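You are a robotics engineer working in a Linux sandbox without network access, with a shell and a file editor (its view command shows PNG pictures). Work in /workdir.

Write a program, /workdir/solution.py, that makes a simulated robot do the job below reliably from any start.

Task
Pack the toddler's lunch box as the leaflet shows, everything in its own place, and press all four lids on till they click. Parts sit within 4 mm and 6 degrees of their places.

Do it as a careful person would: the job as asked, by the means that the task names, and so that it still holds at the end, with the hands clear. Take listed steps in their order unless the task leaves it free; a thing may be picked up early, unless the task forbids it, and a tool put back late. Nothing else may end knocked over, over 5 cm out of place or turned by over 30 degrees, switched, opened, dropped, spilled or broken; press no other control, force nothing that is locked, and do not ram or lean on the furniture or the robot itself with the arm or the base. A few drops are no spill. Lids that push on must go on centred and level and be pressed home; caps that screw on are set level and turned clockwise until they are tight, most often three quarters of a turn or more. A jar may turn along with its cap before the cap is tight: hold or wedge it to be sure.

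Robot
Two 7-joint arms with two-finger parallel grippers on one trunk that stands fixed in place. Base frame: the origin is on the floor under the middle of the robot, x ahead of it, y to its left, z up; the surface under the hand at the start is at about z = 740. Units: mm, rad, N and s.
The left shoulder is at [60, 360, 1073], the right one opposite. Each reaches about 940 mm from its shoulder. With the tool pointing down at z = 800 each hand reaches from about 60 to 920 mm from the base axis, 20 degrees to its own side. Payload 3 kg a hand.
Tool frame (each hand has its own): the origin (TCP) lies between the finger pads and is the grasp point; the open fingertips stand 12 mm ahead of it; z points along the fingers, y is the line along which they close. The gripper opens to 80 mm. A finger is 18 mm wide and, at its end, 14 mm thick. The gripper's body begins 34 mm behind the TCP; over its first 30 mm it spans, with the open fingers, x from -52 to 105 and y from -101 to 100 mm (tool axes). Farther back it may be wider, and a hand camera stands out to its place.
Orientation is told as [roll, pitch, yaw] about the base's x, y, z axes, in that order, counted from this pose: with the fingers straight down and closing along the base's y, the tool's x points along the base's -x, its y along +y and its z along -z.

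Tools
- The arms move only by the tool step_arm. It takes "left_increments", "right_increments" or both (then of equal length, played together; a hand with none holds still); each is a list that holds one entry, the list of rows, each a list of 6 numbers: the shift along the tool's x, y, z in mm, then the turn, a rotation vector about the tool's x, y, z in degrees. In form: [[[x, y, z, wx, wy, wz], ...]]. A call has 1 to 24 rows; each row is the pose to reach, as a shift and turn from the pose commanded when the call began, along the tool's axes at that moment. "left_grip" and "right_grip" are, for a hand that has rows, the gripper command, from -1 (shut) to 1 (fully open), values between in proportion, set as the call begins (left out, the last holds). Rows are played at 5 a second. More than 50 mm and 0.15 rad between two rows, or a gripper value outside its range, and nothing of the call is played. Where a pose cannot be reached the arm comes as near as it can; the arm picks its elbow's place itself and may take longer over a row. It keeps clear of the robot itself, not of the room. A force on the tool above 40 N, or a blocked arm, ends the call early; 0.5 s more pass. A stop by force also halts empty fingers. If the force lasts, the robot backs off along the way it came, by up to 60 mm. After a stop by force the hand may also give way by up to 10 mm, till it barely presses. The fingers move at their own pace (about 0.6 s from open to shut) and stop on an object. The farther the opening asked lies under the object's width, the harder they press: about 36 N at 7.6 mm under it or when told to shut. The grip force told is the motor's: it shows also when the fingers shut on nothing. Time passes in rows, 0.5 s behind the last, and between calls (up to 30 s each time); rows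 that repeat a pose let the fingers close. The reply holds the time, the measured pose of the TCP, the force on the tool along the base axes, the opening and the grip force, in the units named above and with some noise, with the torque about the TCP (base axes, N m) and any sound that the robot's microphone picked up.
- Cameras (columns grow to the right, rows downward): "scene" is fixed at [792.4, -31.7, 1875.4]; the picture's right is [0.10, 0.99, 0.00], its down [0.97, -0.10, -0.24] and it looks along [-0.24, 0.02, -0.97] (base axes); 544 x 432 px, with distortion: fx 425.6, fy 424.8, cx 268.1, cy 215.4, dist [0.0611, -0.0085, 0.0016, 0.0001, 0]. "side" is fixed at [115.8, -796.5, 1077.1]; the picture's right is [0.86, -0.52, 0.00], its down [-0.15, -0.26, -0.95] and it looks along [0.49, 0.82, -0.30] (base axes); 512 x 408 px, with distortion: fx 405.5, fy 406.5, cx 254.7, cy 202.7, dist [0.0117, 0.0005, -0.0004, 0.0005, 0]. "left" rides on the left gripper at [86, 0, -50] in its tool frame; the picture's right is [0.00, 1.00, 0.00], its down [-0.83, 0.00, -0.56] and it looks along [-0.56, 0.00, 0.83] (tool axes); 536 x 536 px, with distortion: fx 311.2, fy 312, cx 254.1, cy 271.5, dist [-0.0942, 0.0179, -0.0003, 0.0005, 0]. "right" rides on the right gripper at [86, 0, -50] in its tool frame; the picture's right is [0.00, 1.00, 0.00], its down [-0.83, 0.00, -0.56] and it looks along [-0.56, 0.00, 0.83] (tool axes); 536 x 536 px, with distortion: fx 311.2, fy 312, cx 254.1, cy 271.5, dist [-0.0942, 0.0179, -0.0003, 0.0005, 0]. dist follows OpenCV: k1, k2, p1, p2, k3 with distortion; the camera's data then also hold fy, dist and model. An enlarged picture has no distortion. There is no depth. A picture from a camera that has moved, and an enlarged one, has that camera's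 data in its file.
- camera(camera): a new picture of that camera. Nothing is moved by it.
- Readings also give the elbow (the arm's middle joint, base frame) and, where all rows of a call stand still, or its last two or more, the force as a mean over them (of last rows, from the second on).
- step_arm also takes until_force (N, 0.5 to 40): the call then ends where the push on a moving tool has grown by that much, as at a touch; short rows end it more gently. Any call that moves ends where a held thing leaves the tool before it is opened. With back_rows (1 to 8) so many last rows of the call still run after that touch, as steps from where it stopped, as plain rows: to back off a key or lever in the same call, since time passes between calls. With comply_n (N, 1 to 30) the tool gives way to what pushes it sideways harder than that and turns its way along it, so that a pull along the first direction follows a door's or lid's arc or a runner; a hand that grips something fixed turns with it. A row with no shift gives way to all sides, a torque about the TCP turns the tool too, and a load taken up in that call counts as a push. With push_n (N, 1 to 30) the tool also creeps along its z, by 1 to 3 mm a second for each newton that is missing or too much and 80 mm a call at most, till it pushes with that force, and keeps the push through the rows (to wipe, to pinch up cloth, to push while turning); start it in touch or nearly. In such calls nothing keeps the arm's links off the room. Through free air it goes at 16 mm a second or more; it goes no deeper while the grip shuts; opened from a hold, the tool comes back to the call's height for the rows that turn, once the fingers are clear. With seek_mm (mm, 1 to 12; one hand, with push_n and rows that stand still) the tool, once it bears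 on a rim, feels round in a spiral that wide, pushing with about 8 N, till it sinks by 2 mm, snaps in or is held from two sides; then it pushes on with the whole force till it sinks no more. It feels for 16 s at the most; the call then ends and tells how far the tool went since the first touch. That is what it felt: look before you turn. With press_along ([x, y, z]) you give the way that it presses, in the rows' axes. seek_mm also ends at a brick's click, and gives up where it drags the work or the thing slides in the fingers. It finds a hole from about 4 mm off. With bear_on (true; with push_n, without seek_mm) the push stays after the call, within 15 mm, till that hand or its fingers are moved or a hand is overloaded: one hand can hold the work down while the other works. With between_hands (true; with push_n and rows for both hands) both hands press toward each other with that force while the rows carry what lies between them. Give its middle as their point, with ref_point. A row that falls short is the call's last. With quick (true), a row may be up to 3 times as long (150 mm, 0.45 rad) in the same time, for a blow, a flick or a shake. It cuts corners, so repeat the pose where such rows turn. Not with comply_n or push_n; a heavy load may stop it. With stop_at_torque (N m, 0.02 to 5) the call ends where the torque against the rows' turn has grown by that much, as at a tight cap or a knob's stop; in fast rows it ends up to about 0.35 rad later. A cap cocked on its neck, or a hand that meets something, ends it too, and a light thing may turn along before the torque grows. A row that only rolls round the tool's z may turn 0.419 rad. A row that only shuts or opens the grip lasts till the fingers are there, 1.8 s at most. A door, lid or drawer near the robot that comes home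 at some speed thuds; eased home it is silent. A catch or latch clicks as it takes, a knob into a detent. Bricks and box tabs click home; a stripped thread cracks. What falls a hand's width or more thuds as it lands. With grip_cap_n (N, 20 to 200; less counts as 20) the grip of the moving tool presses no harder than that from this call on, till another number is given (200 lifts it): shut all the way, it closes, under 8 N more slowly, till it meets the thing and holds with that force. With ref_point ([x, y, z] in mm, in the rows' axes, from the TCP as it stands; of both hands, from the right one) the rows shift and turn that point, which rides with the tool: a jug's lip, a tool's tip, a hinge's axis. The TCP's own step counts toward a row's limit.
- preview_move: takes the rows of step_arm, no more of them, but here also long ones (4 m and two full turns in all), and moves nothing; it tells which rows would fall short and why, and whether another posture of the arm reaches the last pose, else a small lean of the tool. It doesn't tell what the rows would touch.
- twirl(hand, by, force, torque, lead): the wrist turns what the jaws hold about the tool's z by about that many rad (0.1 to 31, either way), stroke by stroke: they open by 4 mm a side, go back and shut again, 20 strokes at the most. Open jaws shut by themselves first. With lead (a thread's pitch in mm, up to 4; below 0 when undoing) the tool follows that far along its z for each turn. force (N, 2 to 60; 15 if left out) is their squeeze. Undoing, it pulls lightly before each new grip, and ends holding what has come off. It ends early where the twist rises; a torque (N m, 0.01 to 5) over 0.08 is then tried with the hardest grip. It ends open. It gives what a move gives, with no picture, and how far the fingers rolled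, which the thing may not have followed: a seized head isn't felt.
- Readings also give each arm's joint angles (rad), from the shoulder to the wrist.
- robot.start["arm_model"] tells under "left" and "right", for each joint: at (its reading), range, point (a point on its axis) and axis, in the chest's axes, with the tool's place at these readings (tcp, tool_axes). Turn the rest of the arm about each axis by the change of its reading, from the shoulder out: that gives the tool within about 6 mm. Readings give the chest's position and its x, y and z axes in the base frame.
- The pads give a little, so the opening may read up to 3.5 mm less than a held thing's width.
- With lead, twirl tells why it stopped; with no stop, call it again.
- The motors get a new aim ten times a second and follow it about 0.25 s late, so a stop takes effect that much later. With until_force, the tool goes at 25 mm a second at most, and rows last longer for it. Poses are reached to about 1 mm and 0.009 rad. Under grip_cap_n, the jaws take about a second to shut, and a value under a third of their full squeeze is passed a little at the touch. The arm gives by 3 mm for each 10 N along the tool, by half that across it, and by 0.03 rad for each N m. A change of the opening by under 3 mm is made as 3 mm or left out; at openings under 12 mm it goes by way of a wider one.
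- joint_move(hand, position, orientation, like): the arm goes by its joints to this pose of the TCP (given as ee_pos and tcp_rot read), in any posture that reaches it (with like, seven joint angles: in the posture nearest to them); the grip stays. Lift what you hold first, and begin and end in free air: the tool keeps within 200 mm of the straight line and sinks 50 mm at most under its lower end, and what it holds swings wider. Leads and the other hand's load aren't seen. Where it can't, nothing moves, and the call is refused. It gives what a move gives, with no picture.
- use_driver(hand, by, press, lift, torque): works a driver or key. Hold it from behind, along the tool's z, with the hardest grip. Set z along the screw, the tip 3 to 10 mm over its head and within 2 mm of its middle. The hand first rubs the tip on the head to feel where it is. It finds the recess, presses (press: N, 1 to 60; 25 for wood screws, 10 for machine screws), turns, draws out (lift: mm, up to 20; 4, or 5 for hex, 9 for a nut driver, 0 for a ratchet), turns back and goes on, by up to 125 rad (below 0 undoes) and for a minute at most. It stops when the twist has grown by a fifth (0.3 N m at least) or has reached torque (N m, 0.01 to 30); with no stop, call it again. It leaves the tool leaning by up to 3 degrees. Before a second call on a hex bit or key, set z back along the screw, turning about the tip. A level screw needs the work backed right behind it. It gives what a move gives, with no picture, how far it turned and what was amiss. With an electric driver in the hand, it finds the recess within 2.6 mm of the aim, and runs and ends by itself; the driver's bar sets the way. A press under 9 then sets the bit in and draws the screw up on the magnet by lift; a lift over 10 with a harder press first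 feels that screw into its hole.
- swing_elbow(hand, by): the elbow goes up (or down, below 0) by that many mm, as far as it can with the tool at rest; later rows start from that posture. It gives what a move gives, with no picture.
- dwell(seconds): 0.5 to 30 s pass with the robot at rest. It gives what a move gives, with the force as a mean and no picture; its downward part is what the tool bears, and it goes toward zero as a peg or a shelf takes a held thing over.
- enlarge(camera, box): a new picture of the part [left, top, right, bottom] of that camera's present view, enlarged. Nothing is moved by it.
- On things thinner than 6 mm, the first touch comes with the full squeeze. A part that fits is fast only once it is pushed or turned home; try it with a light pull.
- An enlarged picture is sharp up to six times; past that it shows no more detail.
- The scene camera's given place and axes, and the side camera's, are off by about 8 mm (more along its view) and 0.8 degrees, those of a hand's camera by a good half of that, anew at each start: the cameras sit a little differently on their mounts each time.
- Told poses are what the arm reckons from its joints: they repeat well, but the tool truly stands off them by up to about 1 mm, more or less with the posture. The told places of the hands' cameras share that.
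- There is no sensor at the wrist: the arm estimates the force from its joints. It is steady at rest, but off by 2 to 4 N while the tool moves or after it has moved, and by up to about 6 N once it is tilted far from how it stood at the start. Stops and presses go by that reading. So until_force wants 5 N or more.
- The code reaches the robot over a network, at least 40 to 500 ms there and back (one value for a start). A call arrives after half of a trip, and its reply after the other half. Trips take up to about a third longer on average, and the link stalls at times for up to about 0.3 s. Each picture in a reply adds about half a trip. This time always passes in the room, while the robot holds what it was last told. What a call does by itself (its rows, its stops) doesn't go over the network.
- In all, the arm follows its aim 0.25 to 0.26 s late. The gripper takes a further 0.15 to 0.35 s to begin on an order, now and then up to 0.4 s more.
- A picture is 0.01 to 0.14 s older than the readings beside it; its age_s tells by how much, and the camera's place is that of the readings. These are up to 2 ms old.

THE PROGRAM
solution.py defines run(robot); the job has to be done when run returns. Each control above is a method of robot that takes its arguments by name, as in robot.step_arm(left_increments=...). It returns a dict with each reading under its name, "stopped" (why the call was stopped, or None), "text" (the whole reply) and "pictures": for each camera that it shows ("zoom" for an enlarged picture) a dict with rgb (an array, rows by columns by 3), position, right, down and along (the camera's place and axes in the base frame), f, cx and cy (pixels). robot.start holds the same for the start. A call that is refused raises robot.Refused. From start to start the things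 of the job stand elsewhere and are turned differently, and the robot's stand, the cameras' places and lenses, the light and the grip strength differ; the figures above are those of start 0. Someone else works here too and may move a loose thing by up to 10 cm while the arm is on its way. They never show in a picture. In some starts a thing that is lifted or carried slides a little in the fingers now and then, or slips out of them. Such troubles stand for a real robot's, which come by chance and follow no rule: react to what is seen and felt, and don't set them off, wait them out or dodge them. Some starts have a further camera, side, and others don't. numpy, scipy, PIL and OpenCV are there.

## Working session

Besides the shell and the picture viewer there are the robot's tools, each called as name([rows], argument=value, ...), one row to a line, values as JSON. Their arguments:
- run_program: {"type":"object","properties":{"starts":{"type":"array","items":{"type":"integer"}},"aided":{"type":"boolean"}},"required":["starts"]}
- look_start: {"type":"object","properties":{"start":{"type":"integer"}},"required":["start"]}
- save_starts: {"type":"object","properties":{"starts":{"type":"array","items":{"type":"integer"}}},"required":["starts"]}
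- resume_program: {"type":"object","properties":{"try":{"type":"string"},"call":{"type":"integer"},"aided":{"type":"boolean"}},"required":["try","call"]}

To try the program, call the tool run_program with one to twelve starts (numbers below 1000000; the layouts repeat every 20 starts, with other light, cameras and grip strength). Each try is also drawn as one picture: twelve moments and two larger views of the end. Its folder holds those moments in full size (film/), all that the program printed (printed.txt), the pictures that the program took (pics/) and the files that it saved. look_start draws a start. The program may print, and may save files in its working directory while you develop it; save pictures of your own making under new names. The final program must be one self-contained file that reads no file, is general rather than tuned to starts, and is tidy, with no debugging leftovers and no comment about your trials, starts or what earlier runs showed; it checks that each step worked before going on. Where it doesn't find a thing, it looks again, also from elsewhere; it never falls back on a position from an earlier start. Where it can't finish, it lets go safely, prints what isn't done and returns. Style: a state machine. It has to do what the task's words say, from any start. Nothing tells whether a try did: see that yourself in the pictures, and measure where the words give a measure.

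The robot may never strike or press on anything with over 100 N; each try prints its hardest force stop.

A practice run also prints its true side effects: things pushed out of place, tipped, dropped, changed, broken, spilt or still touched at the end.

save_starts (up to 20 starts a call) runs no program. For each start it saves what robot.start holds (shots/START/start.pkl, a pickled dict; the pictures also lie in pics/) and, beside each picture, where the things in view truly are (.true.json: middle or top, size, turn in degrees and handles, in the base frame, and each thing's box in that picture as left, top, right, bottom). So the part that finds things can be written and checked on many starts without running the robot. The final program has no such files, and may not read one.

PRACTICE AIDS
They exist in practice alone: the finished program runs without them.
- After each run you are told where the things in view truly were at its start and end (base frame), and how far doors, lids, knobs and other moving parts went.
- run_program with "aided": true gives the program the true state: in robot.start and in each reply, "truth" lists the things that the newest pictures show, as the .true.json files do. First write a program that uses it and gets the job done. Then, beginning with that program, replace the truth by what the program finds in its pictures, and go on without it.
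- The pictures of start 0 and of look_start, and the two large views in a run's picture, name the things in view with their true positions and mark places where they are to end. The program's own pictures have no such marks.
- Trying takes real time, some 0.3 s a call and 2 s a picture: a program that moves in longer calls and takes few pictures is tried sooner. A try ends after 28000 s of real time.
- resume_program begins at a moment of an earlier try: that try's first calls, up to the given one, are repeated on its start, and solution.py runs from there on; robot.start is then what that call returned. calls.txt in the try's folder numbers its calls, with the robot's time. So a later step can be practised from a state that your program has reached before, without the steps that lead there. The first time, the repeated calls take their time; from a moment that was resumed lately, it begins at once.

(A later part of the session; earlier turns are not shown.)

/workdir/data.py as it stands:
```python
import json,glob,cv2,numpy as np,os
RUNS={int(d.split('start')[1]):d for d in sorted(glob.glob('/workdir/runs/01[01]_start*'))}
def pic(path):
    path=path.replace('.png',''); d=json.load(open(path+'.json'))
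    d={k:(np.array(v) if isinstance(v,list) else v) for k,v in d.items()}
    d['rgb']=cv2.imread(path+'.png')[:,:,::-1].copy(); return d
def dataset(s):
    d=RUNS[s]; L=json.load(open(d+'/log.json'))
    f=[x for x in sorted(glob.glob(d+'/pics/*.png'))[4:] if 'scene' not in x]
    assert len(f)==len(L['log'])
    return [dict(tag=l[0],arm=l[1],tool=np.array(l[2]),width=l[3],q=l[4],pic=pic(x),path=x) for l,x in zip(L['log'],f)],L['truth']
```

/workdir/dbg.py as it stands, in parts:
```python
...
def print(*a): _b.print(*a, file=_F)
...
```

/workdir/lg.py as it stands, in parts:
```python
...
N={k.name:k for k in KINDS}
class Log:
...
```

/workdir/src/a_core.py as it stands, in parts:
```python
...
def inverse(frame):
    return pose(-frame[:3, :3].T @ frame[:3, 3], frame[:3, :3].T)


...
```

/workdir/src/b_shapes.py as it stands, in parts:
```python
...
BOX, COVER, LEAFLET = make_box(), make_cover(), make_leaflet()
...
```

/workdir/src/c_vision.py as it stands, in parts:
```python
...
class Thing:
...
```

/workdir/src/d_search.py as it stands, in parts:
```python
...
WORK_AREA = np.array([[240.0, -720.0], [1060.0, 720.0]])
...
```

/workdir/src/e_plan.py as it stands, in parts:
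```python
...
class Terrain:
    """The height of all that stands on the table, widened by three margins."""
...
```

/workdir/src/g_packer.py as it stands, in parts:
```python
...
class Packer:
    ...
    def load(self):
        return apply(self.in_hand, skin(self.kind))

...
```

```bash
cd /workdir; cat src/f_bench.py
```

```text
# ----------------------------------------------------------------------------- the bench

def around(point, radius):
    return np.clip(point[:2] + np.array([[-radius], [radius]]), *WORK_AREA)


def straightened(thing):
    """A thing's frame without its lean, unless it has fallen over."""
    if tilt_of(thing.frame) > 35 * DEG:
        return thing.frame
    return moved(thing.frame, np.r_[0, 0, 0, -lean_of(thing.frame[:3, 2])], thing.kind.middle)


class Bench:
    """What is known of the things on the table, and the means to look at them and to move over them."""

    def __init__(self, robot):
        self.robot, self.readings = robot, dict(robot.start)
        self.arms = [Arm(robot, name, self.readings) for name in ("left", "right")]
        self.box, self.loose, self.packed = None, [], []

    @property
    def things(self):
        return ([self.box] if self.box else []) + self.loose + self.packed

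    def missing(self):
        """How many things of each kind are not accounted for."""
        return {kind: kind.count - sum(thing.kind is kind for thing in self.things) for kind in KINDS}

    def screens(self, thing):
        return [other for other in self.things if other is not thing and other.kind not in (BOARD, LEAFLET)
                and gap(other.frame, thing.frame) < 150 + other.kind.size[0] / 2]

    def go(self, arm, goal, opening=None, load=None):
        """Takes a hand and the points of its load to the goal, or above it, well over all that may stand about."""
        widest = max(arm.opening, opening or 0)
        stop = arm.move(*route(arm, goal, widest, load, Terrain(self.things, RIM)), opening=opening)
        if stop:
            raise Fault(f"the {arm.name} hand was stopped on its way: {stop}")

    def rise(self, arm, load=None):
        """Lifts a hand straight up till it and its load are over all that may stand about; returns whether it could."""
        height = clear_height(arm.pose, arm.opening, load, Terrain(self.things, RIM))
        return height < arm.pose[2, 3] or arm.move(raised_to(arm.pose, height), step=12) in (None, OUT_OF_REACH)

    def park(self, arm):
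        if np.linalg.norm(arm.pose[:3, 3] - arm.home[:3, 3]) > 20:
            self.go(arm, arm.home, 80)
        if arm.wound > 0.45:
            arm.unwind()

    def travel(self, arm, goal, opening):
        """As go for an empty hand, once the other arm is out of the way."""
        self.park(self.arms[arm is self.arms[0]])
        if arm.wound > 0.9:
            self.park(arm)
        self.go(arm, goal, opening)

    def look(self, arm):
        reply = self.robot.camera(camera=arm.name)
        self.readings.update(reply)
        return View(reply["pictures"][arm.name], arm.pose, arm.opening, arm.mount, arm.balance)

    def tour(self, arm, stations):
        """Views from each of these tool poses."""
        views = []
        for station in stations:
            self.travel(arm, arm.within_reach(station), 80)
            views.append(self.look(arm))
        return views

    def stations(self, arm, shift=0.0):
        """Tool poses from which an arm's camera covers its half of the table."""
        x = self.box.middle[0] + shift
        return [tool((max(x + dx, 310), y * arm.side, 1080), 0) for dx, y in ((-190, 420), (60, 420), (60, 140), (-190, 140))]

    def sweep(self, shift):
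        """Looks over the whole table again for what is missing."""
        views = [view for arm in self.arms for view in self.tour(arm, self.stations(arm, shift))]
        self.loose += discover(self.missing(), views, self.things)

    def circle(self, arm, point):
        """Views of a point from three sides."""
        yaw = arm.bearing(point) - arm.side * 45 * DEG
        return self.tour(arm, [tool((*point[:2], 960), yaw + arm.side * extra * DEG) for extra in (80, 0, -80)])

    def move_box(self, frame):
        change = frame @ inverse(self.box.frame)
        for thing in [self.box] + self.packed:
            thing.frame = change @ thing.frame

    def follow_box(self, view, screens=()):
        """Fits the box near where it was; returns whether the view bears it out."""
        prior = close_to(self.box.frame, np.zeros(3), (1, 1, 0.3, 0.001, 0.001, 0.01))
        found = fit(BOX, self.box.frame, [view], prior, (6, 4, 2.5, 1.5), screens)
        if found.score > 0.4:
            self.move_box(level(*found.frame[:2, 3], TABLE, yaw_of(found.frame)))
        return found.score > 0.4

    def seek_box(self, views):
        """Finds the box after it has been moved."""
        found = search(BOX, views, area=around(self.box.middle, 280))
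        if not found or found[0].trust < CREDIBLE:
            raise Fault("the box is not to be seen")
        yaw = yaw_of(self.box.frame)
        self.move_box(level(*found[0].frame[:2, 3], TABLE, yaw + wrap(yaw_of(found[0].frame) - yaw, np.pi)))

    def measure(self, thing, view, screens=()):
        """Fits a thing that sits level in the box; returns whether the view bears it out."""
        prior = close_to(thing.frame, thing.kind.middle, (5, 5, 0.5, 0.005, 0.005, 0.1))
        found = fit(thing.kind, thing.frame, [view], prior, (8, 5, 3, 2, 1.5), self.screens(thing) + list(screens))
        if found.score > 0.35:
            thing.frame = found.frame
        return found.score > 0.35

    def relocate(self, thing, views):
        """Finds a loose thing where it was or, failing that, nearby; returns whether it did."""
        others = [other for other in self.things if other is not thing]
        supports = [other for other in others if other.kind in SUPPORTS]
        reaches = (6, 4, 2.5, 1.5)
        if thing.perched:
            found = fit(thing.kind, thing.frame, views, resting(thing.kind, thing.frame), reaches, self.screens(thing))
        else:
            found = settle(thing.kind, straightened(thing), views, supports, self.screens(thing), reaches)
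        if found.score < 0.55:
            nearby = discover({thing.kind: 1}, views, others, around(thing.middle, 120 + thing.kind.size[0] / 2))
            found = max([found] + nearby, key=lambda candidate: candidate.trust)
        if found.score > 0.4:
            thing.frame = found.frame
        return found.score > 0.4

    def seek_dropped(self, arm, kind, point):
        """The thing of this kind that has landed near a point, or None."""
        views, area = self.circle(arm, point), around(point, 110 + kind.size[0] / 2)
        if covers(self.box.footprint, point, 40):
            self.follow_box(views[1])
        found = tumbled(kind, views, self.things, area)
        for plain in discover({kind: 1}, views, self.things, area):
            if plain.score > found.score - 0.06:
                return plain
        return found if found.score > CREDIBLE else None

    def review(self, thing, view):
        """Notices neighbours of a thing that are no longer where they were."""
        for other in self.screens(thing):
            if other in self.loose and other.kind not in SUPPORTS:
                found = fit(other.kind, other.frame, [view], resting(other.kind, other.frame), (4, 2), self.screens(other))
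                if found.seen > 50 and found.score < 0.25:
                    self.relocate(other, [view])

    def load_in_hand(self, arm, kind, frame, view):
        """Fits a thing that was taken in this frame; it may since have slid down or swung between the pads."""
        shape = squeezed(kind, arm.opening + 1) if HOLDS[kind].soft else kind
        pads, axes = apply(inverse(frame), view.tool[:3, 3]), turn((0, 0, yaw_of(view.tool @ DOWN)))
        best = fit(shape, frame, [view], close_to(frame, pads, (1, 1, 0.4, 0.003, 0.005, 0.003), axes), (4, 2.5, 1.5))
        to_beat = best.score + 0.12
        for slide, swing in ((3, 0), (8, 0), (4, 14), (4, -14), (4, 30), (4, -30)):
            if to_beat < (1 if slide < 4 else 0.7):
                start = moved(frame, np.r_[-slide * UP, swing * DEG * axes[:, 1]], pads)
                prior = close_to(start, pads, (1, 1, 3, 0.01, 0.08, 0.01), axes)
                found = fit(shape, start, [view], prior, (10, 7, 4, 2.5, 1.5))
                if found.score > to_beat:
                    best, to_beat = found, found.score + 0.05
        return best
```

```bash
cd /workdir; cat src/g_packer.py
```

```text
# ----------------------------------------------------------------------------- the job

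@dataclass
class Step:
    kind: Kind
    place: np.ndarray       # in the box's frame


NEAR, FAR, CELLS, QUARTER = -51.5, 15.5, (-54.5, 14.5, 83.5), np.pi / 2
POTS = (ORANGE_POT, GREEN_POT, PURPLE_POT)
STEPS = [
    Step(LONG_DIVIDER, level(-18, 14.5, FLOOR, QUARTER)),
    Step(SHORT_DIVIDER, level(-18, -20, FLOOR)), Step(SHORT_DIVIDER, level(-18, 49, FLOOR)),
    *(Step(pot, level(FAR, cell, FLOOR)) for pot, cell in zip(POTS, CELLS)),
    *(Step(POT_LID, level(FAR, cell, 36.5)) for cell in CELLS),
    Step(MUFFIN, level(NEAR, CELLS[1], FLOOR)),
    Step(RICE_CAKE, level(NEAR, CELLS[0], FLOOR)), Step(SANDWICH, level(NEAR, CELLS[2], FLOOR)),
    Step(RICE_CAKE, level(NEAR, CELLS[0], FLOOR + 16)), Step(SANDWICH, level(NEAR, CELLS[2], FLOOR + 22)),
    Step(FORK, level(66.5, -58.75, FLOOR, -QUARTER)), Step(SPOON, level(66.5, 58.75, FLOOR, -QUARTER)),
    Step(ICE_PACK, level(-18, -103, FLOOR)),
    Step(COVER, level(0, 0, 47, QUARTER)),
]


class Packer:
    """The state machine. Each state is a method that returns the next state, or raises a Fault."""

    MOST_FAULTS, MOST_STATES, MOST_NUDGES = 10, 150, 4      # in one step

    def __init__(self, robot):
        self.robot, self.bench = robot, Bench(robot)
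        self.todo, self.flaws = list(STEPS), []
        self.plan = None
        self.taken = self.in_hand = None    # the held part's frame in the tool frame, at first and at present
        self.landed_near, self.seated = None, False
        self.faults = self.states = self.nudges = 0

    def run(self):
        state = self.find_box
        while state:
            self.states += 1
            if self.faults > self.MOST_FAULTS or self.states > self.MOST_STATES:
                state = self.finish
            try:
                state = state()
            except (Fault, self.robot.Refused) as fault:
                print(f"{self.kind.name}: {fault}")
                self.faults += 1
                state = self.recover

    @property
    def kind(self):
        return self.todo[0].kind

    @property
    def arm(self):
        return self.plan.arm

    @property
    def load(self):
        return apply(self.in_hand, skin(self.kind))

    @property
    def place(self):
        """Where the present step's part belongs."""
        return self.bench.box.frame @ self.todo[0].place

    @property
    def pot(self):
        """The pot that is nearest to the present step's place."""
        return min((thing for thing in self.bench.packed if thing.kind in POTS), key=lambda pot: gap(pot.frame, self.place))

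    @property
    def goal(self):
        """Where the part is set down: in its place, but a pot's lid where the pot really stands."""
        if self.kind is POT_LID:
            return level(*self.pot.frame[:2, 3], self.place[2, 3])
        return self.place

    # ---- getting to know the table

    def find_box(self):
        bench, views = self.bench, []
        for x, y, arm in product((520, 380, 680), (120, 380), bench.arms):
            views += bench.tour(arm, [tool((x, y * arm.side, 1080), 0)])
            found = search(BOX, views)
            if found and found[0].trust > 0.3:
                bench.box = found[0]
                return self.survey
        raise Fault("the box is not to be seen")

    def survey(self):
        """Calibrates each hand's camera on the box, and finds all the things."""
        bench, views = self.bench, []
        for arm in bench.arms:
            over_box = [tool((*bench.box.middle[:2], z), yaw * arm.side * DEG) @ pose((25, 0, 0))
                        for yaw, z in ((60, 1000), (-20, 960), (-105, 1000))]
            own = bench.tour(arm, bench.stations(arm) + over_box)
            arm.balance = table_colour(own)
            for view in own:
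                view.rebalance(arm.balance)
            bench.seek_box(own[-3:])
            arm.mount, frame = calibrate(own, bench.box.frame)
            bench.box.frame = facing(frame, own[-3:])
            views += own
        bench.loose = discover(bench.missing(), views, bench.things)
        if any(bench.missing().values()):
            bench.sweep(40)
        return self.find

    def find(self):
        if not self.todo:
            return self.finish
        self.plan = None
        if not any(thing.kind is self.kind for thing in self.bench.loose):
            self.bench.sweep((0, -50, 50)[self.faults % 3])
        return self.choose

    def choose(self):
        bench = self.bench
        plans = [Planner(bench.arms, bench.things, thing, self.goal).best()
                 for thing in bench.loose if thing.kind is self.kind]
        if not any(plans):
            bench.loose = [thing for thing in bench.loose if thing.kind is not self.kind]
            raise Fault("there is none that a hand can take")
        self.plan = min(filter(None, plans), key=lambda plan: plan.cost)
        return self.approach

    # ---- taking a part

    def approach(self):
        bench, plan, arm = self.bench, self.plan, self.arm
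        height = max(80, 0.7 * self.kind.size[0])
        try:
            bench.travel(arm, arm.within_reach(shifted(plan.pick.tool, UP * height)), plan.pick.opening)
        except Fault:
            arm.handicap += 30
            raise
        views = [bench.look(arm)]
        if not bench.relocate(plan.thing, views):
            views += bench.tour(arm, [shifted(plan.pick.tool, UP * 200)])
            if not bench.relocate(plan.thing, views):
                bench.loose.remove(plan.thing)
                raise Fault("it is no longer where it was")
        bench.review(plan.thing, views[0])
        return self.close_in if plan.adapt_pick(Terrain(bench.things)) else self.choose

    def close_in(self):
        """A last look, with the fingertips just above the part."""
        bench, plan, arm, thing = self.bench, self.plan, self.arm, self.plan.thing
        terrain = Terrain(bench.things)
        height = max(clear_height(plan.pick.tool, opening, None, terrain) for opening in (0, plan.pick.opening))
        hover = raised_to(plan.pick.tool, height)
        if arm.move(arm.within_reach(raised_to(hover, max(arm.pose[2, 3], height))), hover, step=25,
                    opening=plan.pick.opening):
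            arm.handicap += 30
            raise Fault("the hand does not get to it")
        prior = close_to(thing.frame, thing.kind.middle, (0.7, 0.7, 0.3, 0.003, 0.003, 0.02))
        found = fit(thing.kind, thing.frame, [bench.look(arm)], prior, (4, 2.5, 1.5), bench.screens(thing))
        if found.score < 0.3:
            raise Fault("it is not under the hand")
        thing.frame = found.frame
        return self.grasp if plan.adapt_pick(Terrain(bench.things)) else self.choose

    def grasp(self):
        plan, arm, hold = self.plan, self.arm, HOLDS[self.kind]
        arm.move(raised_to(plan.pick.tool, arm.pose[2, 3]), opening=plan.pick.opening)
        arm.move(plan.pick.tool, step=5, until_force=7)
        if np.linalg.norm(arm.pose[:3, 3] - plan.pick.tool[:3, 3]) > 3:
            raise Fault("the fingers met something on their way down")
        offset = apply(inverse(arm.pose), plan.pick.tool[:3, 3] - UP * plan.pick.fall) * (1, 0, 1)
        if hold.soft:
            arm.grip(hold.width + 1)
        arm.grip(hold.squeeze)
        if not arm.holds() or arm.opening > hold.width + 5:
            raise Fault("the jaws did not get hold of it")
        self.taken = self.in_hand = pose(offset) @ inverse(plan.grasp)
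        self.bench.loose.remove(plan.thing)
        return self.carry

    # ---- bringing it to its place

    def carry(self):
        bench, arm = self.bench, self.arm
        if not bench.rise(arm, self.load) or not arm.holds():
            raise Fault("it did not come up with the hand")
        bench.go(arm, shifted(self.plan.place.tool, UP * 12), load=self.load)
        if not arm.holds():
            raise Fault("it slipped out of the fingers")
        return self.aim

    def aim(self):
        """Measures the part in the hand and the box beneath it."""
        bench, plan, arm = self.bench, self.plan, self.arm
        view = bench.look(arm)
        held = bench.load_in_hand(arm, self.kind, arm.pose @ self.taken, view)
        if held.score < 0.25:
            raise Fault("it is not to be seen in the hand")
        self.in_hand = inverse(arm.pose) @ held.frame
        if plan.spot is not None:
            goals = [(shifted(plan.place.tool, -UP * plan.place.fall) @ inverse(plan.grasp), 0.0)]
        else:
            if self.kind is not COVER and not bench.follow_box(view, [held]):
                bench.go(arm, arm.within_reach(raised_to(arm.pose, 1000)), load=self.load)
                bench.seek_box([bench.look(arm)])
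            elif self.kind is POT_LID and self.faults:
                bench.measure(self.pot, view, [held])
            goals = equals(self.kind, self.goal)
        place = best_place(arm, self.kind, goals, inverse(self.in_hand), Terrain(bench.things), plan.place.tool)
        if place.cost == np.inf:
            raise Fault("its place is out of reach")
        plan.grasp, plan.place = inverse(self.in_hand), place
        if gap(place.tool, arm.pose) > 12 or angle_between(place.tool, arm.pose) > 12 * DEG or arm.pose[2, 3] > 990:
            return self.carry
        return self.lower

    def lower(self):
        arm, place, hold = self.arm, self.plan.place, HOLDS[self.kind]
        arm.clicked = False
        for _ in range(2):
            arm.move(raised_to(place.tool, arm.pose[2, 3]))
        beyond = -1.0 * (place.fall < 1) if hold.soft else 3.0 * (place.fall < 0.5)
        if arm.holds() and not arm.move(shifted(place.tool, UP * 5), step=5, until_force=8):
            arm.move(shifted(place.tool, -UP * beyond), step=2, until_force=8)
        if not arm.holds():
            raise Fault("it slipped out of the fingers")
        if arm.pose[2, 3] > place.tool[2, 3] + (8 if self.kind in DIVIDERS else 3.5):
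            raise Fault("it does not go down into its place")
        return self.press_cover if self.kind is COVER and self.plan.spot is None else self.release

    def release(self):
        bench, plan, arm = self.bench, self.plan, self.arm
        frame = shifted(arm.pose, -UP * plan.place.fall) @ self.in_hand
        arm.grip(plan.place.opening)
        self.in_hand, plan.thing.perched = None, plan.spot is None
        plan.thing.frame = self.goal if plan.spot is None else frame
        (bench.packed if plan.spot is None else bench.loose).append(plan.thing)
        arm.move(shifted(arm.pose, UP * 45), step=12)
        return self.placed() if plan.spot is None else self.find

    def placed(self):
        """The state that follows once the part has come to its place."""
        return self.press_lid if self.kind is POT_LID else self.press_divider if self.kind in DIVIDERS else self.check

    # ---- pressing home and checking

    def touch_top(self, aside=0.0):
        """Sets the shut fingertips on the middle of the part; returns how much too high its top stands."""
        arm = self.arm
        top = tool(apply(self.goal, (0, aside, self.kind.size[2] + FINGERTIP)), yaw_of(arm.pose @ DOWN))
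        self.bench.go(arm, shifted(top, UP * 12), 0)
        arm.move(shifted(top, UP * 12), step=8, until_force=8)
        arm.move(shifted(top, -UP * 6), step=2, until_force=6)
        return arm.pose[2, 3] - top[2, 3]

    def press_divider(self):
        excess = self.touch_top(aside=6)
        self.bench.rise(self.arm)
        return self.check if excess < 2.5 else self.take_again("it stands too high")

    def press_lid(self):
        arm = self.arm
        if self.touch_top() < 6:
            arm.call([STILL] * 10, push_n=28)
            if not arm.clicked:
                arm.call([STILL] * 14, push_n=30)
        self.bench.rise(arm)
        return self.check if arm.clicked else self.take_again("it did not click")

    def press_cover(self):
        arm = self.arm
        for _ in range(2):
            arm.call([STILL] * 14, push_n=30)
            if arm.clicked:
                arm.move(shifted(arm.pose, UP * 9), step=3)
                return self.release
        raise Fault("it did not click")

    def take_again(self, reason):
        """The state that follows when the part has not come to sit as it should."""
        print(f"{self.kind.name}: {reason}")
        self.faults += 1
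        self.bench.packed.remove(self.plan.thing)
        self.landed_near, self.seated = self.plan.thing.middle, False
        return self.seek_dropped

    def check(self):
        """Measures from above whether the part sits in its place."""
        bench, arm, thing = self.bench, self.arm, self.plan.thing
        over = tool((*thing.middle[:2], 950), yaw_of(arm.pose @ DOWN)) @ pose((-35, 0, 0))
        view, = bench.tour(arm, [over])
        if self.kind is not COVER and not bench.follow_box(view):
            bench.seek_box([view])
        if not bench.measure(thing, view):
            return self.take_again("it is not to be seen in its place")
        place = nearest_equal(self.kind, self.place, thing.frame)
        shift, angle = gap(place, thing.frame), angle_between(place, thing.frame)
        if self.kind in DIVIDERS and (shift > 3.5 or angle > 4 * DEG):
            return self.take_again("it is not in its slots")
        if self.kind not in (COVER, *DIVIDERS, *POTS) and (shift > 2.6 or angle > 4.2 * DEG):
            if self.nudges < self.MOST_NUDGES:
                return self.nudge
            if shift > 4 or angle > 6 * DEG:
                self.flaws.append(f"{self.kind.name} ({shift:.0f} mm, {angle / DEG:.0f} degrees off)")
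        return self.next_step

    def nudge(self):
        """Drags the part to its place with the fingertips on its top, a little more firmly each time."""
        bench, arm, thing = self.bench, self.arm, self.plan.thing
        bite = (0.7 if HOLDS[self.kind].soft else 1.6) + 0.5 * self.nudges
        self.nudges += 1
        terrain = Terrain([other for other in bench.things if other is not thing])
        drag = best_drag(arm, thing, nearest_equal(self.kind, self.place, thing.frame), terrain)
        if drag:
            start, end, opening = drag
            bench.go(arm, shifted(start, UP * 12), opening)
            if arm.move(shifted(start, UP * 3), step=4, until_force=5):
                bench.rise(arm)
                return self.take_again("it has not gone down into its place")
            arm.move(shifted(start, -UP * bite), shifted(end, -UP * bite), step=1)
            bench.rise(arm)
        return self.check

    def next_step(self):
        self.todo.pop(0)
        self.faults = self.states = self.nudges = 0
        for arm in self.bench.arms:
            arm.handicap = 0.0
        return self.find

    # ---- when something went wrong, and at the end

    def recover(self):
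        bench = self.bench
        if not bench.loose and not bench.packed and not self.plan:
            return self.survey if bench.box and self.faults % 2 else self.find_box
        if not self.plan:
            return self.find
        arm = self.arm
        if self.in_hand is None:
            arm.grip(max(self.plan.pick.opening, arm.opening))
            bench.rise(arm)
            return self.placed() if self.plan.thing in bench.packed else self.find
        if not arm.holds():
            self.landed_near, self.seated = apply(arm.pose @ self.in_hand, self.kind.middle), True
            self.in_hand = None
            bench.rise(arm)
            return self.seek_dropped
        if self.faults % 3 == 0 or self.kind is COVER and gap(arm.pose, self.place) < 30:
            self.plan.set_aside(inverse(self.in_hand), bench.things, bench.arms)
        return self.carry

    def seek_dropped(self):
        """Looks for a part that has left the fingers, first where it did so, then where it was taken."""
        bench, plan = self.bench, self.plan
        found = bench.seek_dropped(self.arm, self.kind, self.landed_near)
        if not found and np.linalg.norm((plan.thing.middle - self.landed_near)[:2]) > 80:
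            found = bench.seek_dropped(self.arm, self.kind, plan.thing.middle)
        if not found:
            return self.find
        place = nearest_equal(self.kind, self.goal, found.frame)
        if (np.linalg.norm(place[:3, 3] - found.frame[:3, 3]) < 12 and angle_between(place, found.frame) < 25 * DEG
                and (self.seated or self.kind not in (POT_LID, COVER, *DIVIDERS)) and self.kind is not COVER):
            plan.thing = found
            found.frame = level(*found.frame[:2, 3], place[2, 3], yaw_of(found.frame))
            bench.packed.append(found)
            return self.placed()
        bench.loose.append(found)
        return self.find

    def finish(self):
        """Puts down what is still held, clears the hands, and says how the job stands."""
        bench = self.bench
        if self.in_hand is not None:
            with suppress(Fault, self.robot.Refused):
                self.plan.set_aside(inverse(self.in_hand), bench.things, bench.arms)
                self.carry()
            with suppress(self.robot.Refused):
                arm = self.arm
                arm.move(raised_to(arm.pose, TABLE + FINGERTIP), step=5, until_force=6)
                arm.grip(HOLDS[self.kind].release)
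                bench.rise(arm)
        for arm in bench.arms:
            with suppress(Fault, self.robot.Refused):
                bench.park(arm)
        left = self.flaws + [step.kind.name for step in self.todo]
        print("Not done: " + ", ".join(left) if left else "The lunch box is packed and shut.")


def run(robot):
    Packer(robot).run()
```

View /workdir/leaf.png

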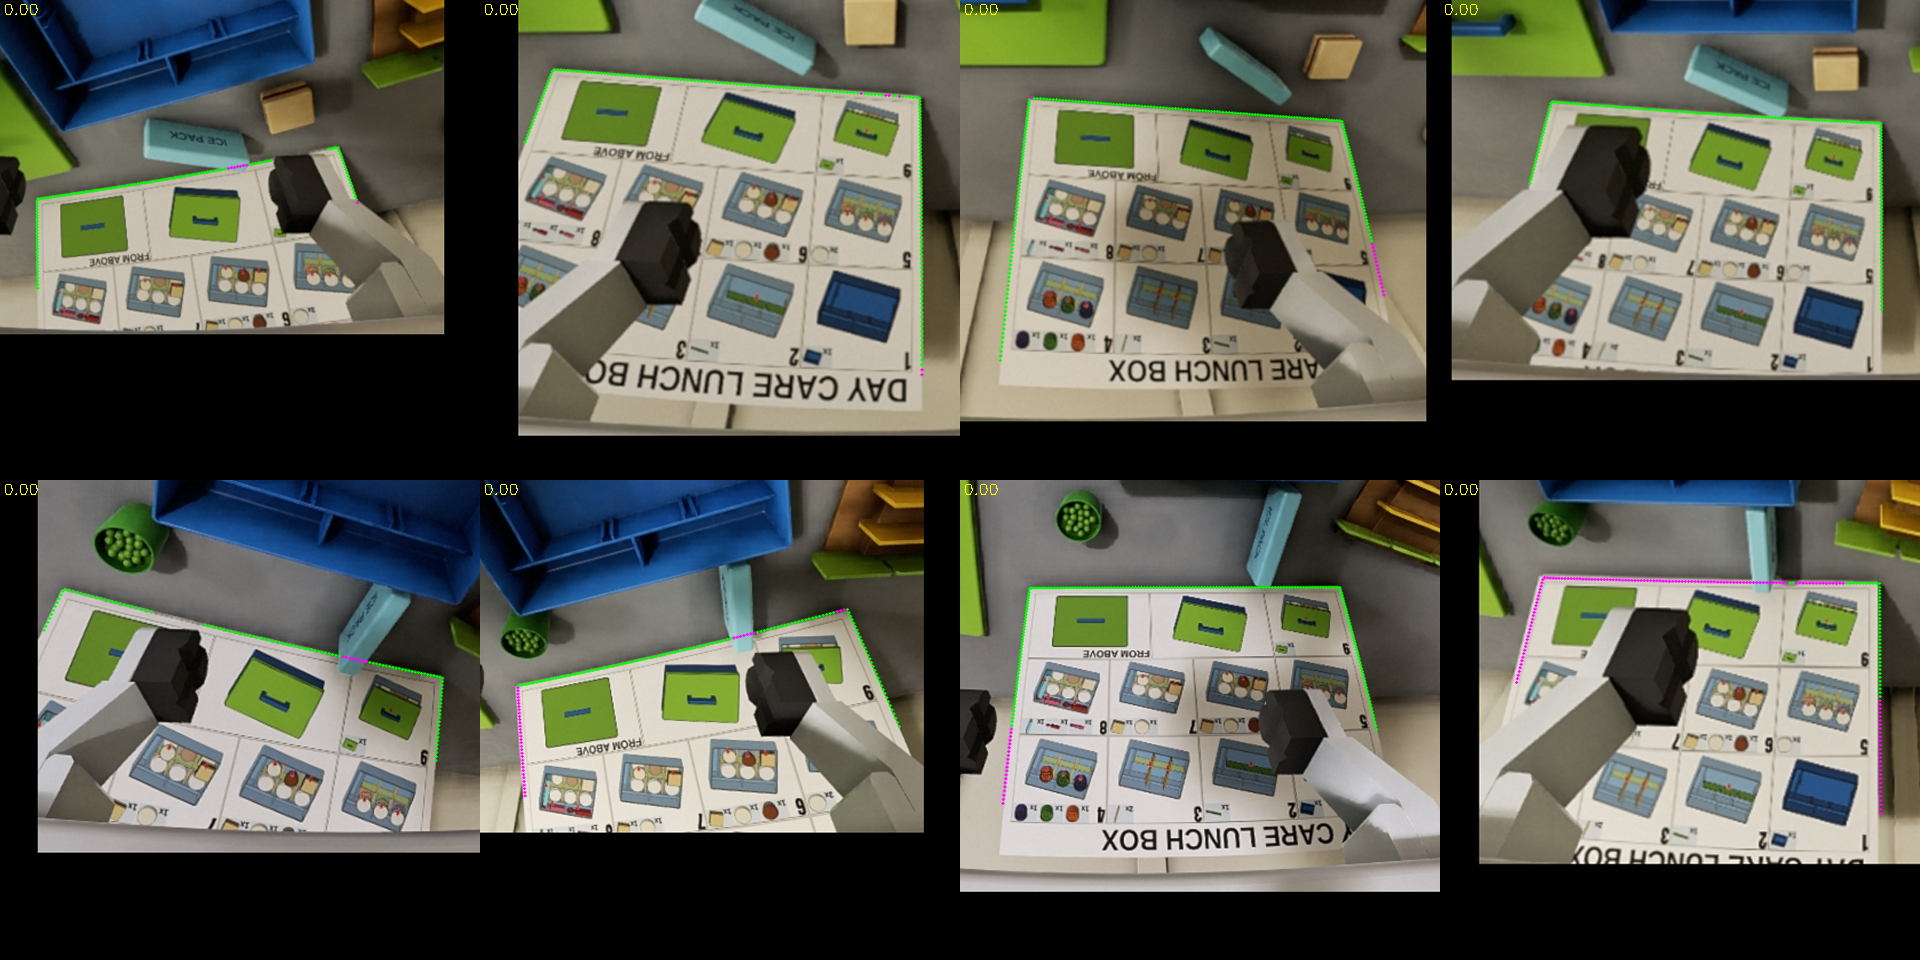

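```bash
cd /workdir; ls runs | tail -40; cat rep.py; cat ed.py; cat sh.py; cat st.py
```

```text
009_start0
010_start26
011_start20
011_start21
011_start22
011_start23
011_start24
011_start25
011_start27
011_start28
011_start29
011_start31
011_start34
011_start38
012_start40
014_start40
015_start41
015_start42
015_start43
015_start44
015_start45
015_start46
015_start47
015_start48
016_start47
017_start47
018_start44
019_start44
020_start42
020_start49
020_start50
020_start51
020_start52
020_start53
020_start54
020_start55
020_start56
020_start57
020_start58
020_start59
"""short report of a batch: rep.py RUN [starts]"""
import sys,glob,re,numpy as np
for d in sorted(glob.glob('/workdir/runs/%s_start*'%sys.argv[1]),key=lambda d:int(d.split('start')[1])):
    if sys.argv[2:] and d.split('start')[1] not in sys.argv[2:]: continue
    L=open(d+'/dbg.txt').read().split('\n'); print('==',d.split('/')[-1],[l for l in L if l.startswith('END')]); kind=''; n=0; out=[]
    for l in L:
        if l.startswith('FIND'): kind=l[5:].split(' #')[0]; continue
        if 'mounts' in l:
            if '{}' not in l: out.append('  '+l[l.index('missing'):])
        elif 'CHECK' in l:
            off=np.array(re.search(r'off\[(.*?)\]',l)[1].split(),float); m=re.search(r'TRUE-err\[(.*?)\] y(\S+) t\d+/(\d+)',l)
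            if np.linalg.norm(off)>2.8 or m and (np.linalg.norm(np.array(m[1].split(),float))>2.8 or abs(float(m[2]))>3.5 or int(m[3])>3): out.append('  %s:%s'%(kind,l[9:]))
        elif 'SEEK' in l or 'NUDGE' in l: out.append(l[:200])
        elif 'VIA' in l: out.append('  %s: via%s'%(kind,l.split('VIA')[1]))
        elif l and not l.startswith((' ','END','RECOVER','The lunch')) or '!!' in l or 'File' in l: out.append('  '+(kind+': ' if l.startswith('no ') else '')+l[:130])
        elif l.startswith('     #') and re.search('thud|limit|reach|left the tool.*xx',l): out.append('  %s:%s'%(kind,l[4:170]))
    prev=None
    for o in out:
        if o!=prev: print(o)
        prev=o
def sub(p,*pairs):
    p='/workdir/'+p; s=open(p).read()
    for a,b in zip(pairs[::2],pairs[1::2]):
        assert s.count(a)==1,(p,a,s.count(a)); s=s.replace(a,b)
    open(p,'w').write(s)
def cut(p,a,b,new):
    p='/workdir/'+p; s=open(p).read(); i=s.index(a); j=s.index(b,i+1) if b else len(s)
    open(p,'w').write(s[:i]+new+s[j:])
"""sh.py RUN_startN PATTERN [nth..]: show the FIND blocks whose text matches"""
import sys,glob,re
d=glob.glob('/workdir/runs/'+sys.argv[1]+'*')[0]; B=re.split(r'\n(?=FIND)',open(d+'/dbg.txt').read())
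M=[b for b in B if re.search(sys.argv[2],b)]
if sys.argv[3:]: M=[M[int(i)] for i in sys.argv[3:]]
for b in M: print('\n'.join(l[:int(175)].replace('    ',' ') for l in b.split('\n')))
"""st.py RUN..: statistics of the checks"""
import sys,glob,re,numpy as np,collections
D=collections.defaultdict(list); H=collections.defaultdict(list)
for run in sys.argv[1:]:
  for d in sorted(glob.glob('/workdir/runs/%s_start*'%run)):
    L=open(d+'/dbg.txt').read().split('\n'); last=None; hand=[]
    for l in L:
        m=re.match(r'\s+(?:check|measure) (.*) v\d+ s(\S+) n(\d+)',l)
        if m: last=m
        m=re.match(r'\s+load_in_hand (.*) v(\d+) s(\S+)',l)
        if m:
            if hand and hand[-1][1]==m[2]: hand[-1][2]=max(hand[-1][2],float(m[3]))
            else: hand.append([m[1],m[2],float(m[3])])
        if 'CHECK' in l and last:
            off=np.array(re.search(r'off\[(.*?)\]',l)[1].split(),float); m=re.search(r'TRUE-err\[(.*?)\] y(\S+) t\d+/(\d+)',l)
            t=np.array(m[1].split(),float) if m else np.full(3,np.nan)
            D[last[1].replace('orange ','').replace('green ','').replace('purple ','')].append((float(last[2]),np.linalg.norm(off[:2]),np.linalg.norm(t[:2]),abs(float(m[2])) if m else np.nan))
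    for k,_,s in hand: H[k.replace('orange ','').replace('green ','').replace('purple ','')].append(s)
import warnings; warnings.simplefilter('ignore')
for k,v in D.items():
    v=np.array(v); print('%-14s n%3d score min %.2f med %.2f | off med %.1f max %.1f | true med %.1f top %s yaw max %.1f | hand min %.2f med %.2f'%(k,len(v),v[:,0].min(),np.median(v[:,0]),np.median(v[:,1]),v[:,1].max(),np.nanmedian(v[:,2]),np.sort(np.nan_to_num(v[:,2]))[-3:].round(1),np.nanmax(v[:,3]),min(H[k]),np.median(H[k])))
```

```bash
cd /workdir; cat > v1.py <<'EOF'
import pickle,glob,numpy as np,sys
np.set_printoptions(precision=1,suppress=True,linewidth=200)
for d in sorted(glob.glob('runs/%s_start*'%sys.argv[1])):
    try: z=pickle.load(open(d+'/log.pkl','rb'))
    except Exception: continue
    last=None;out=[]
    for v in z['views']:
        B=[t for t in v['truth'] if t['name']=='lunch box']
        if not B: continue
        c=np.r_[B[0]['centre'][:2],B[0]['yaw']]
        if last is not None and np.abs(c-last).max()>0.45: out.append('%s/%s%s'%(v['kind'],v['state'],c-last))
        last=c
    if out: print(d,'; '.join(out))
EOF
python v1.py 020; python v1.py 015
```

```text
runs/020_start49 long divider/check[ 0. -1.  0.]; short divider/check[ 1. -1.  0.]; pot lid/check[0. 1. 0.]; box lid/check[2. 0. 0.]
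runs/020_start51 long divider/check[ 0. -2.  0.]; short divider/check[1. 0. 0.]; short divider/check[ 1.  0. -1.]; pot lid/check[1. 0. 0.]; spoon/check[1. 1. 0.]; box lid/check[4. 1. 0.]
runs/020_start52 long divider/check[ 1. -1.  0.]; short divider/check[1. 0. 0.]; short divider/check[1. 1. 0.]; pot lid/check[1. 0. 0.]; spoon/check[ 2.  1. -1.]
runs/020_start55 short divider/check[ 0. -1.  0.]; pot lid/check[1. 0. 0.]; box lid/check[0. 1. 0.]
runs/020_start59 long divider/check[1. 0. 0.]; pot lid/check[1. 0. 0.]; box lid/check[2. 0. 0.]
runs/015_start41 short divider/check[1. 0. 0.]; box lid/check[2. 1. 0.]
runs/015_start43 short divider/aim[1. 0. 0.]; short divider/check[1. 1. 0.]; box lid/check[3. 0. 0.]
runs/015_start44 short divider/check[0. 1. 0.]; pot lid/check[1. 0. 0.]
runs/015_start45 long divider/check[ 1. -1.  0.]; short divider/aim[3. 1. 0.]; short divider/aim[3. 0. 0.]
runs/015_start46 short divider/check[ 1. -1.  0.]; short divider/check[0. 1. 0.]; pot lid/check[1. 0. 0.]; box lid/check[2. 1. 0.]
runs/015_start47 short divider/check[1. 0. 0.]; box lid/check[4. 1. 0.]
runs/015_start48 long divider/check[ 0. -2.  1.]; short divider/check[ 1.  0. -1.]
```

```bash
cd /workdir; ls runs/020_start52 runs/020_start52/film; python sh.py 020_start52 'FIND ice' 0 1 | head -30; cat lg.py
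```

```text
runs/020_start52:
calls.txt
dbg.txt
film
film.png
log.pkl
pics
printed.txt
solution.py

runs/020_start52/film:
00_0s.png
01_44s.png
02_91s.png
03_133s.png
04_194s.png
05_243s.png
06_338s.png
07_419s.png
08_577s.png
09_795s.png
10_888s.png
11_1011s.png
FIND ice pack #378 t672 cpu35 j3 0.2 0.2
ice pack: there is none that a hand can take
RECOVER ice pack #378 t672 cpu36 j3 0.2 0.2
FIND ice pack #378 t672 cpu36 j3 0.2 0.2
ice pack: there is none that a hand can take
RECOVER ice pack #395 t703 cpu38 j3 0.2 0.5
import glob,pickle,os,time,sys
exec(''.join(open(f).read() for f in sorted(glob.glob('/workdir/src/*.py'))))
from data import pic; from m import montage
np.set_printoptions(precision=1,suppress=True,linewidth=200)
_s=open('/workdir/vt.py').read(); exec(_s[_s.index('def draw'):_s.index('def boxtruth')]); exec(_s[_s.index('KIND={'):_s.index('def standing')])
N={k.name:k for k in KINDS}
class Log:
    def __init__(s,d):
        s.d=glob.glob('/workdir/runs/'+d+'*')[0]; z=pickle.load(open(s.d+'/log.pkl','rb'))
        s.V={v['n']:v for v in z['views']}; s.fits=z['fits']; s.snaps=z['snaps']; s.cal=None
        if s.snaps: s.cal=dict(zip(('left','right'),s.snaps[min(s.snaps)]['arms']))
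        f=sorted(glob.glob(s.d+'/pics/*.png'),key=lambda x:int(os.path.basename(x).split('_')[0])); f=[x for x in f if not os.path.basename(x).startswith('000')]
        s.files=dict(zip(sorted(s.V),f[-len(s.V):]))
    def view(s,n):
        v=s.V[n]; m,b=s.cal[v['arm']] if s.cal else (v['mount'],v['balance'])
        w=View(pic(s.files[n]),v['tool'],v['opening'],m,b); w.n=n; return w
    def things(s,n): return [Thing(N[k],f) for k,f,p in s.V[n]['things']]
    def true(s,n,kind,near=None):
        c=[t for t in s.V[n]['truth'] if KIND.get(t['name']) is kind]
        if near is not None: c=[min(c,key=lambda t:np.linalg.norm(near-t['centre']))]
        return c
    def survey(s): return [s.view(n) for n,v in s.V.items() if v['state']=='survey']
```

```bash
cd /workdir; cat > v2.py <<'EOF'
from lg import *
L=Log('020_start52')
def plot(things,name,area=((300,-450),(950,450)),k=1.2):
    T=Terrain(things); h=T.heights[0]
    a=(np.array(area)-WORK_AREA[0]).astype(int); im=h[a[0,0]:a[1,0],a[0,1]:a[1,1]][::-1,::-1]
    im=cv2.applyColorMap(np.clip(im*3.5,0,255).astype(np.uint8),cv2.COLORMAP_TURBO)
    cv2.imwrite(name,cv2.resize(im,None,fx=k,fy=k,interpolation=cv2.INTER_NEAREST))
s=L.snaps[378]; th=[Thing(BOX,s['box'])]+[Thing(N[k],f) for k,f in s['loose']+s['packed']]
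plot(th,'a.png')
EOF
python v2.py
```

```text
(no output)
```

View /workdir/a.png

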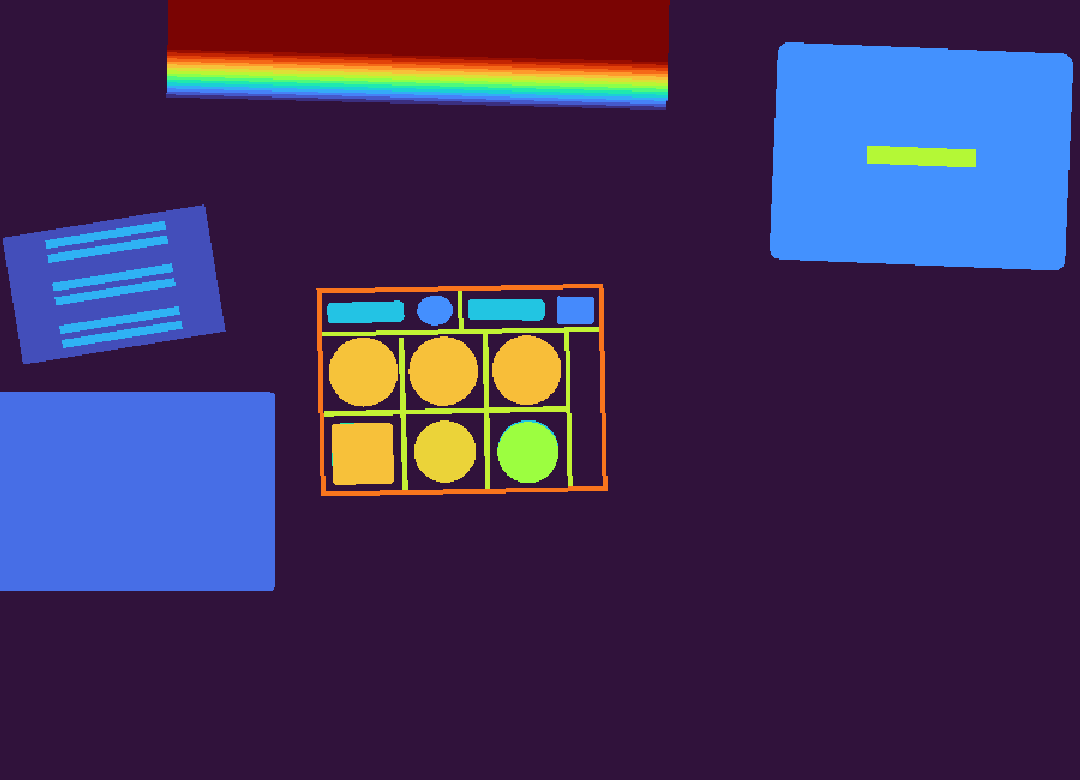

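```bash
cd /workdir; cat >> v2.py <<'EOF'
k=max(n for n in L.snaps if n<378); s0=L.snaps[k]; ice=[Thing(N[k],f) for k,f in s0['loose'] if k=='ice pack']
plot(th+ice,'a.png'); print(k,inverse(s['box'])@ice[0].frame)
EOF
python v2.py
```

```text
353 [[  0.   -1.   -0.  111.3]
 [  1.    0.    0.  -17. ]
 [ -0.   -0.    1.   -0.1]
 [  0.    0.    0.    1. ]]
```

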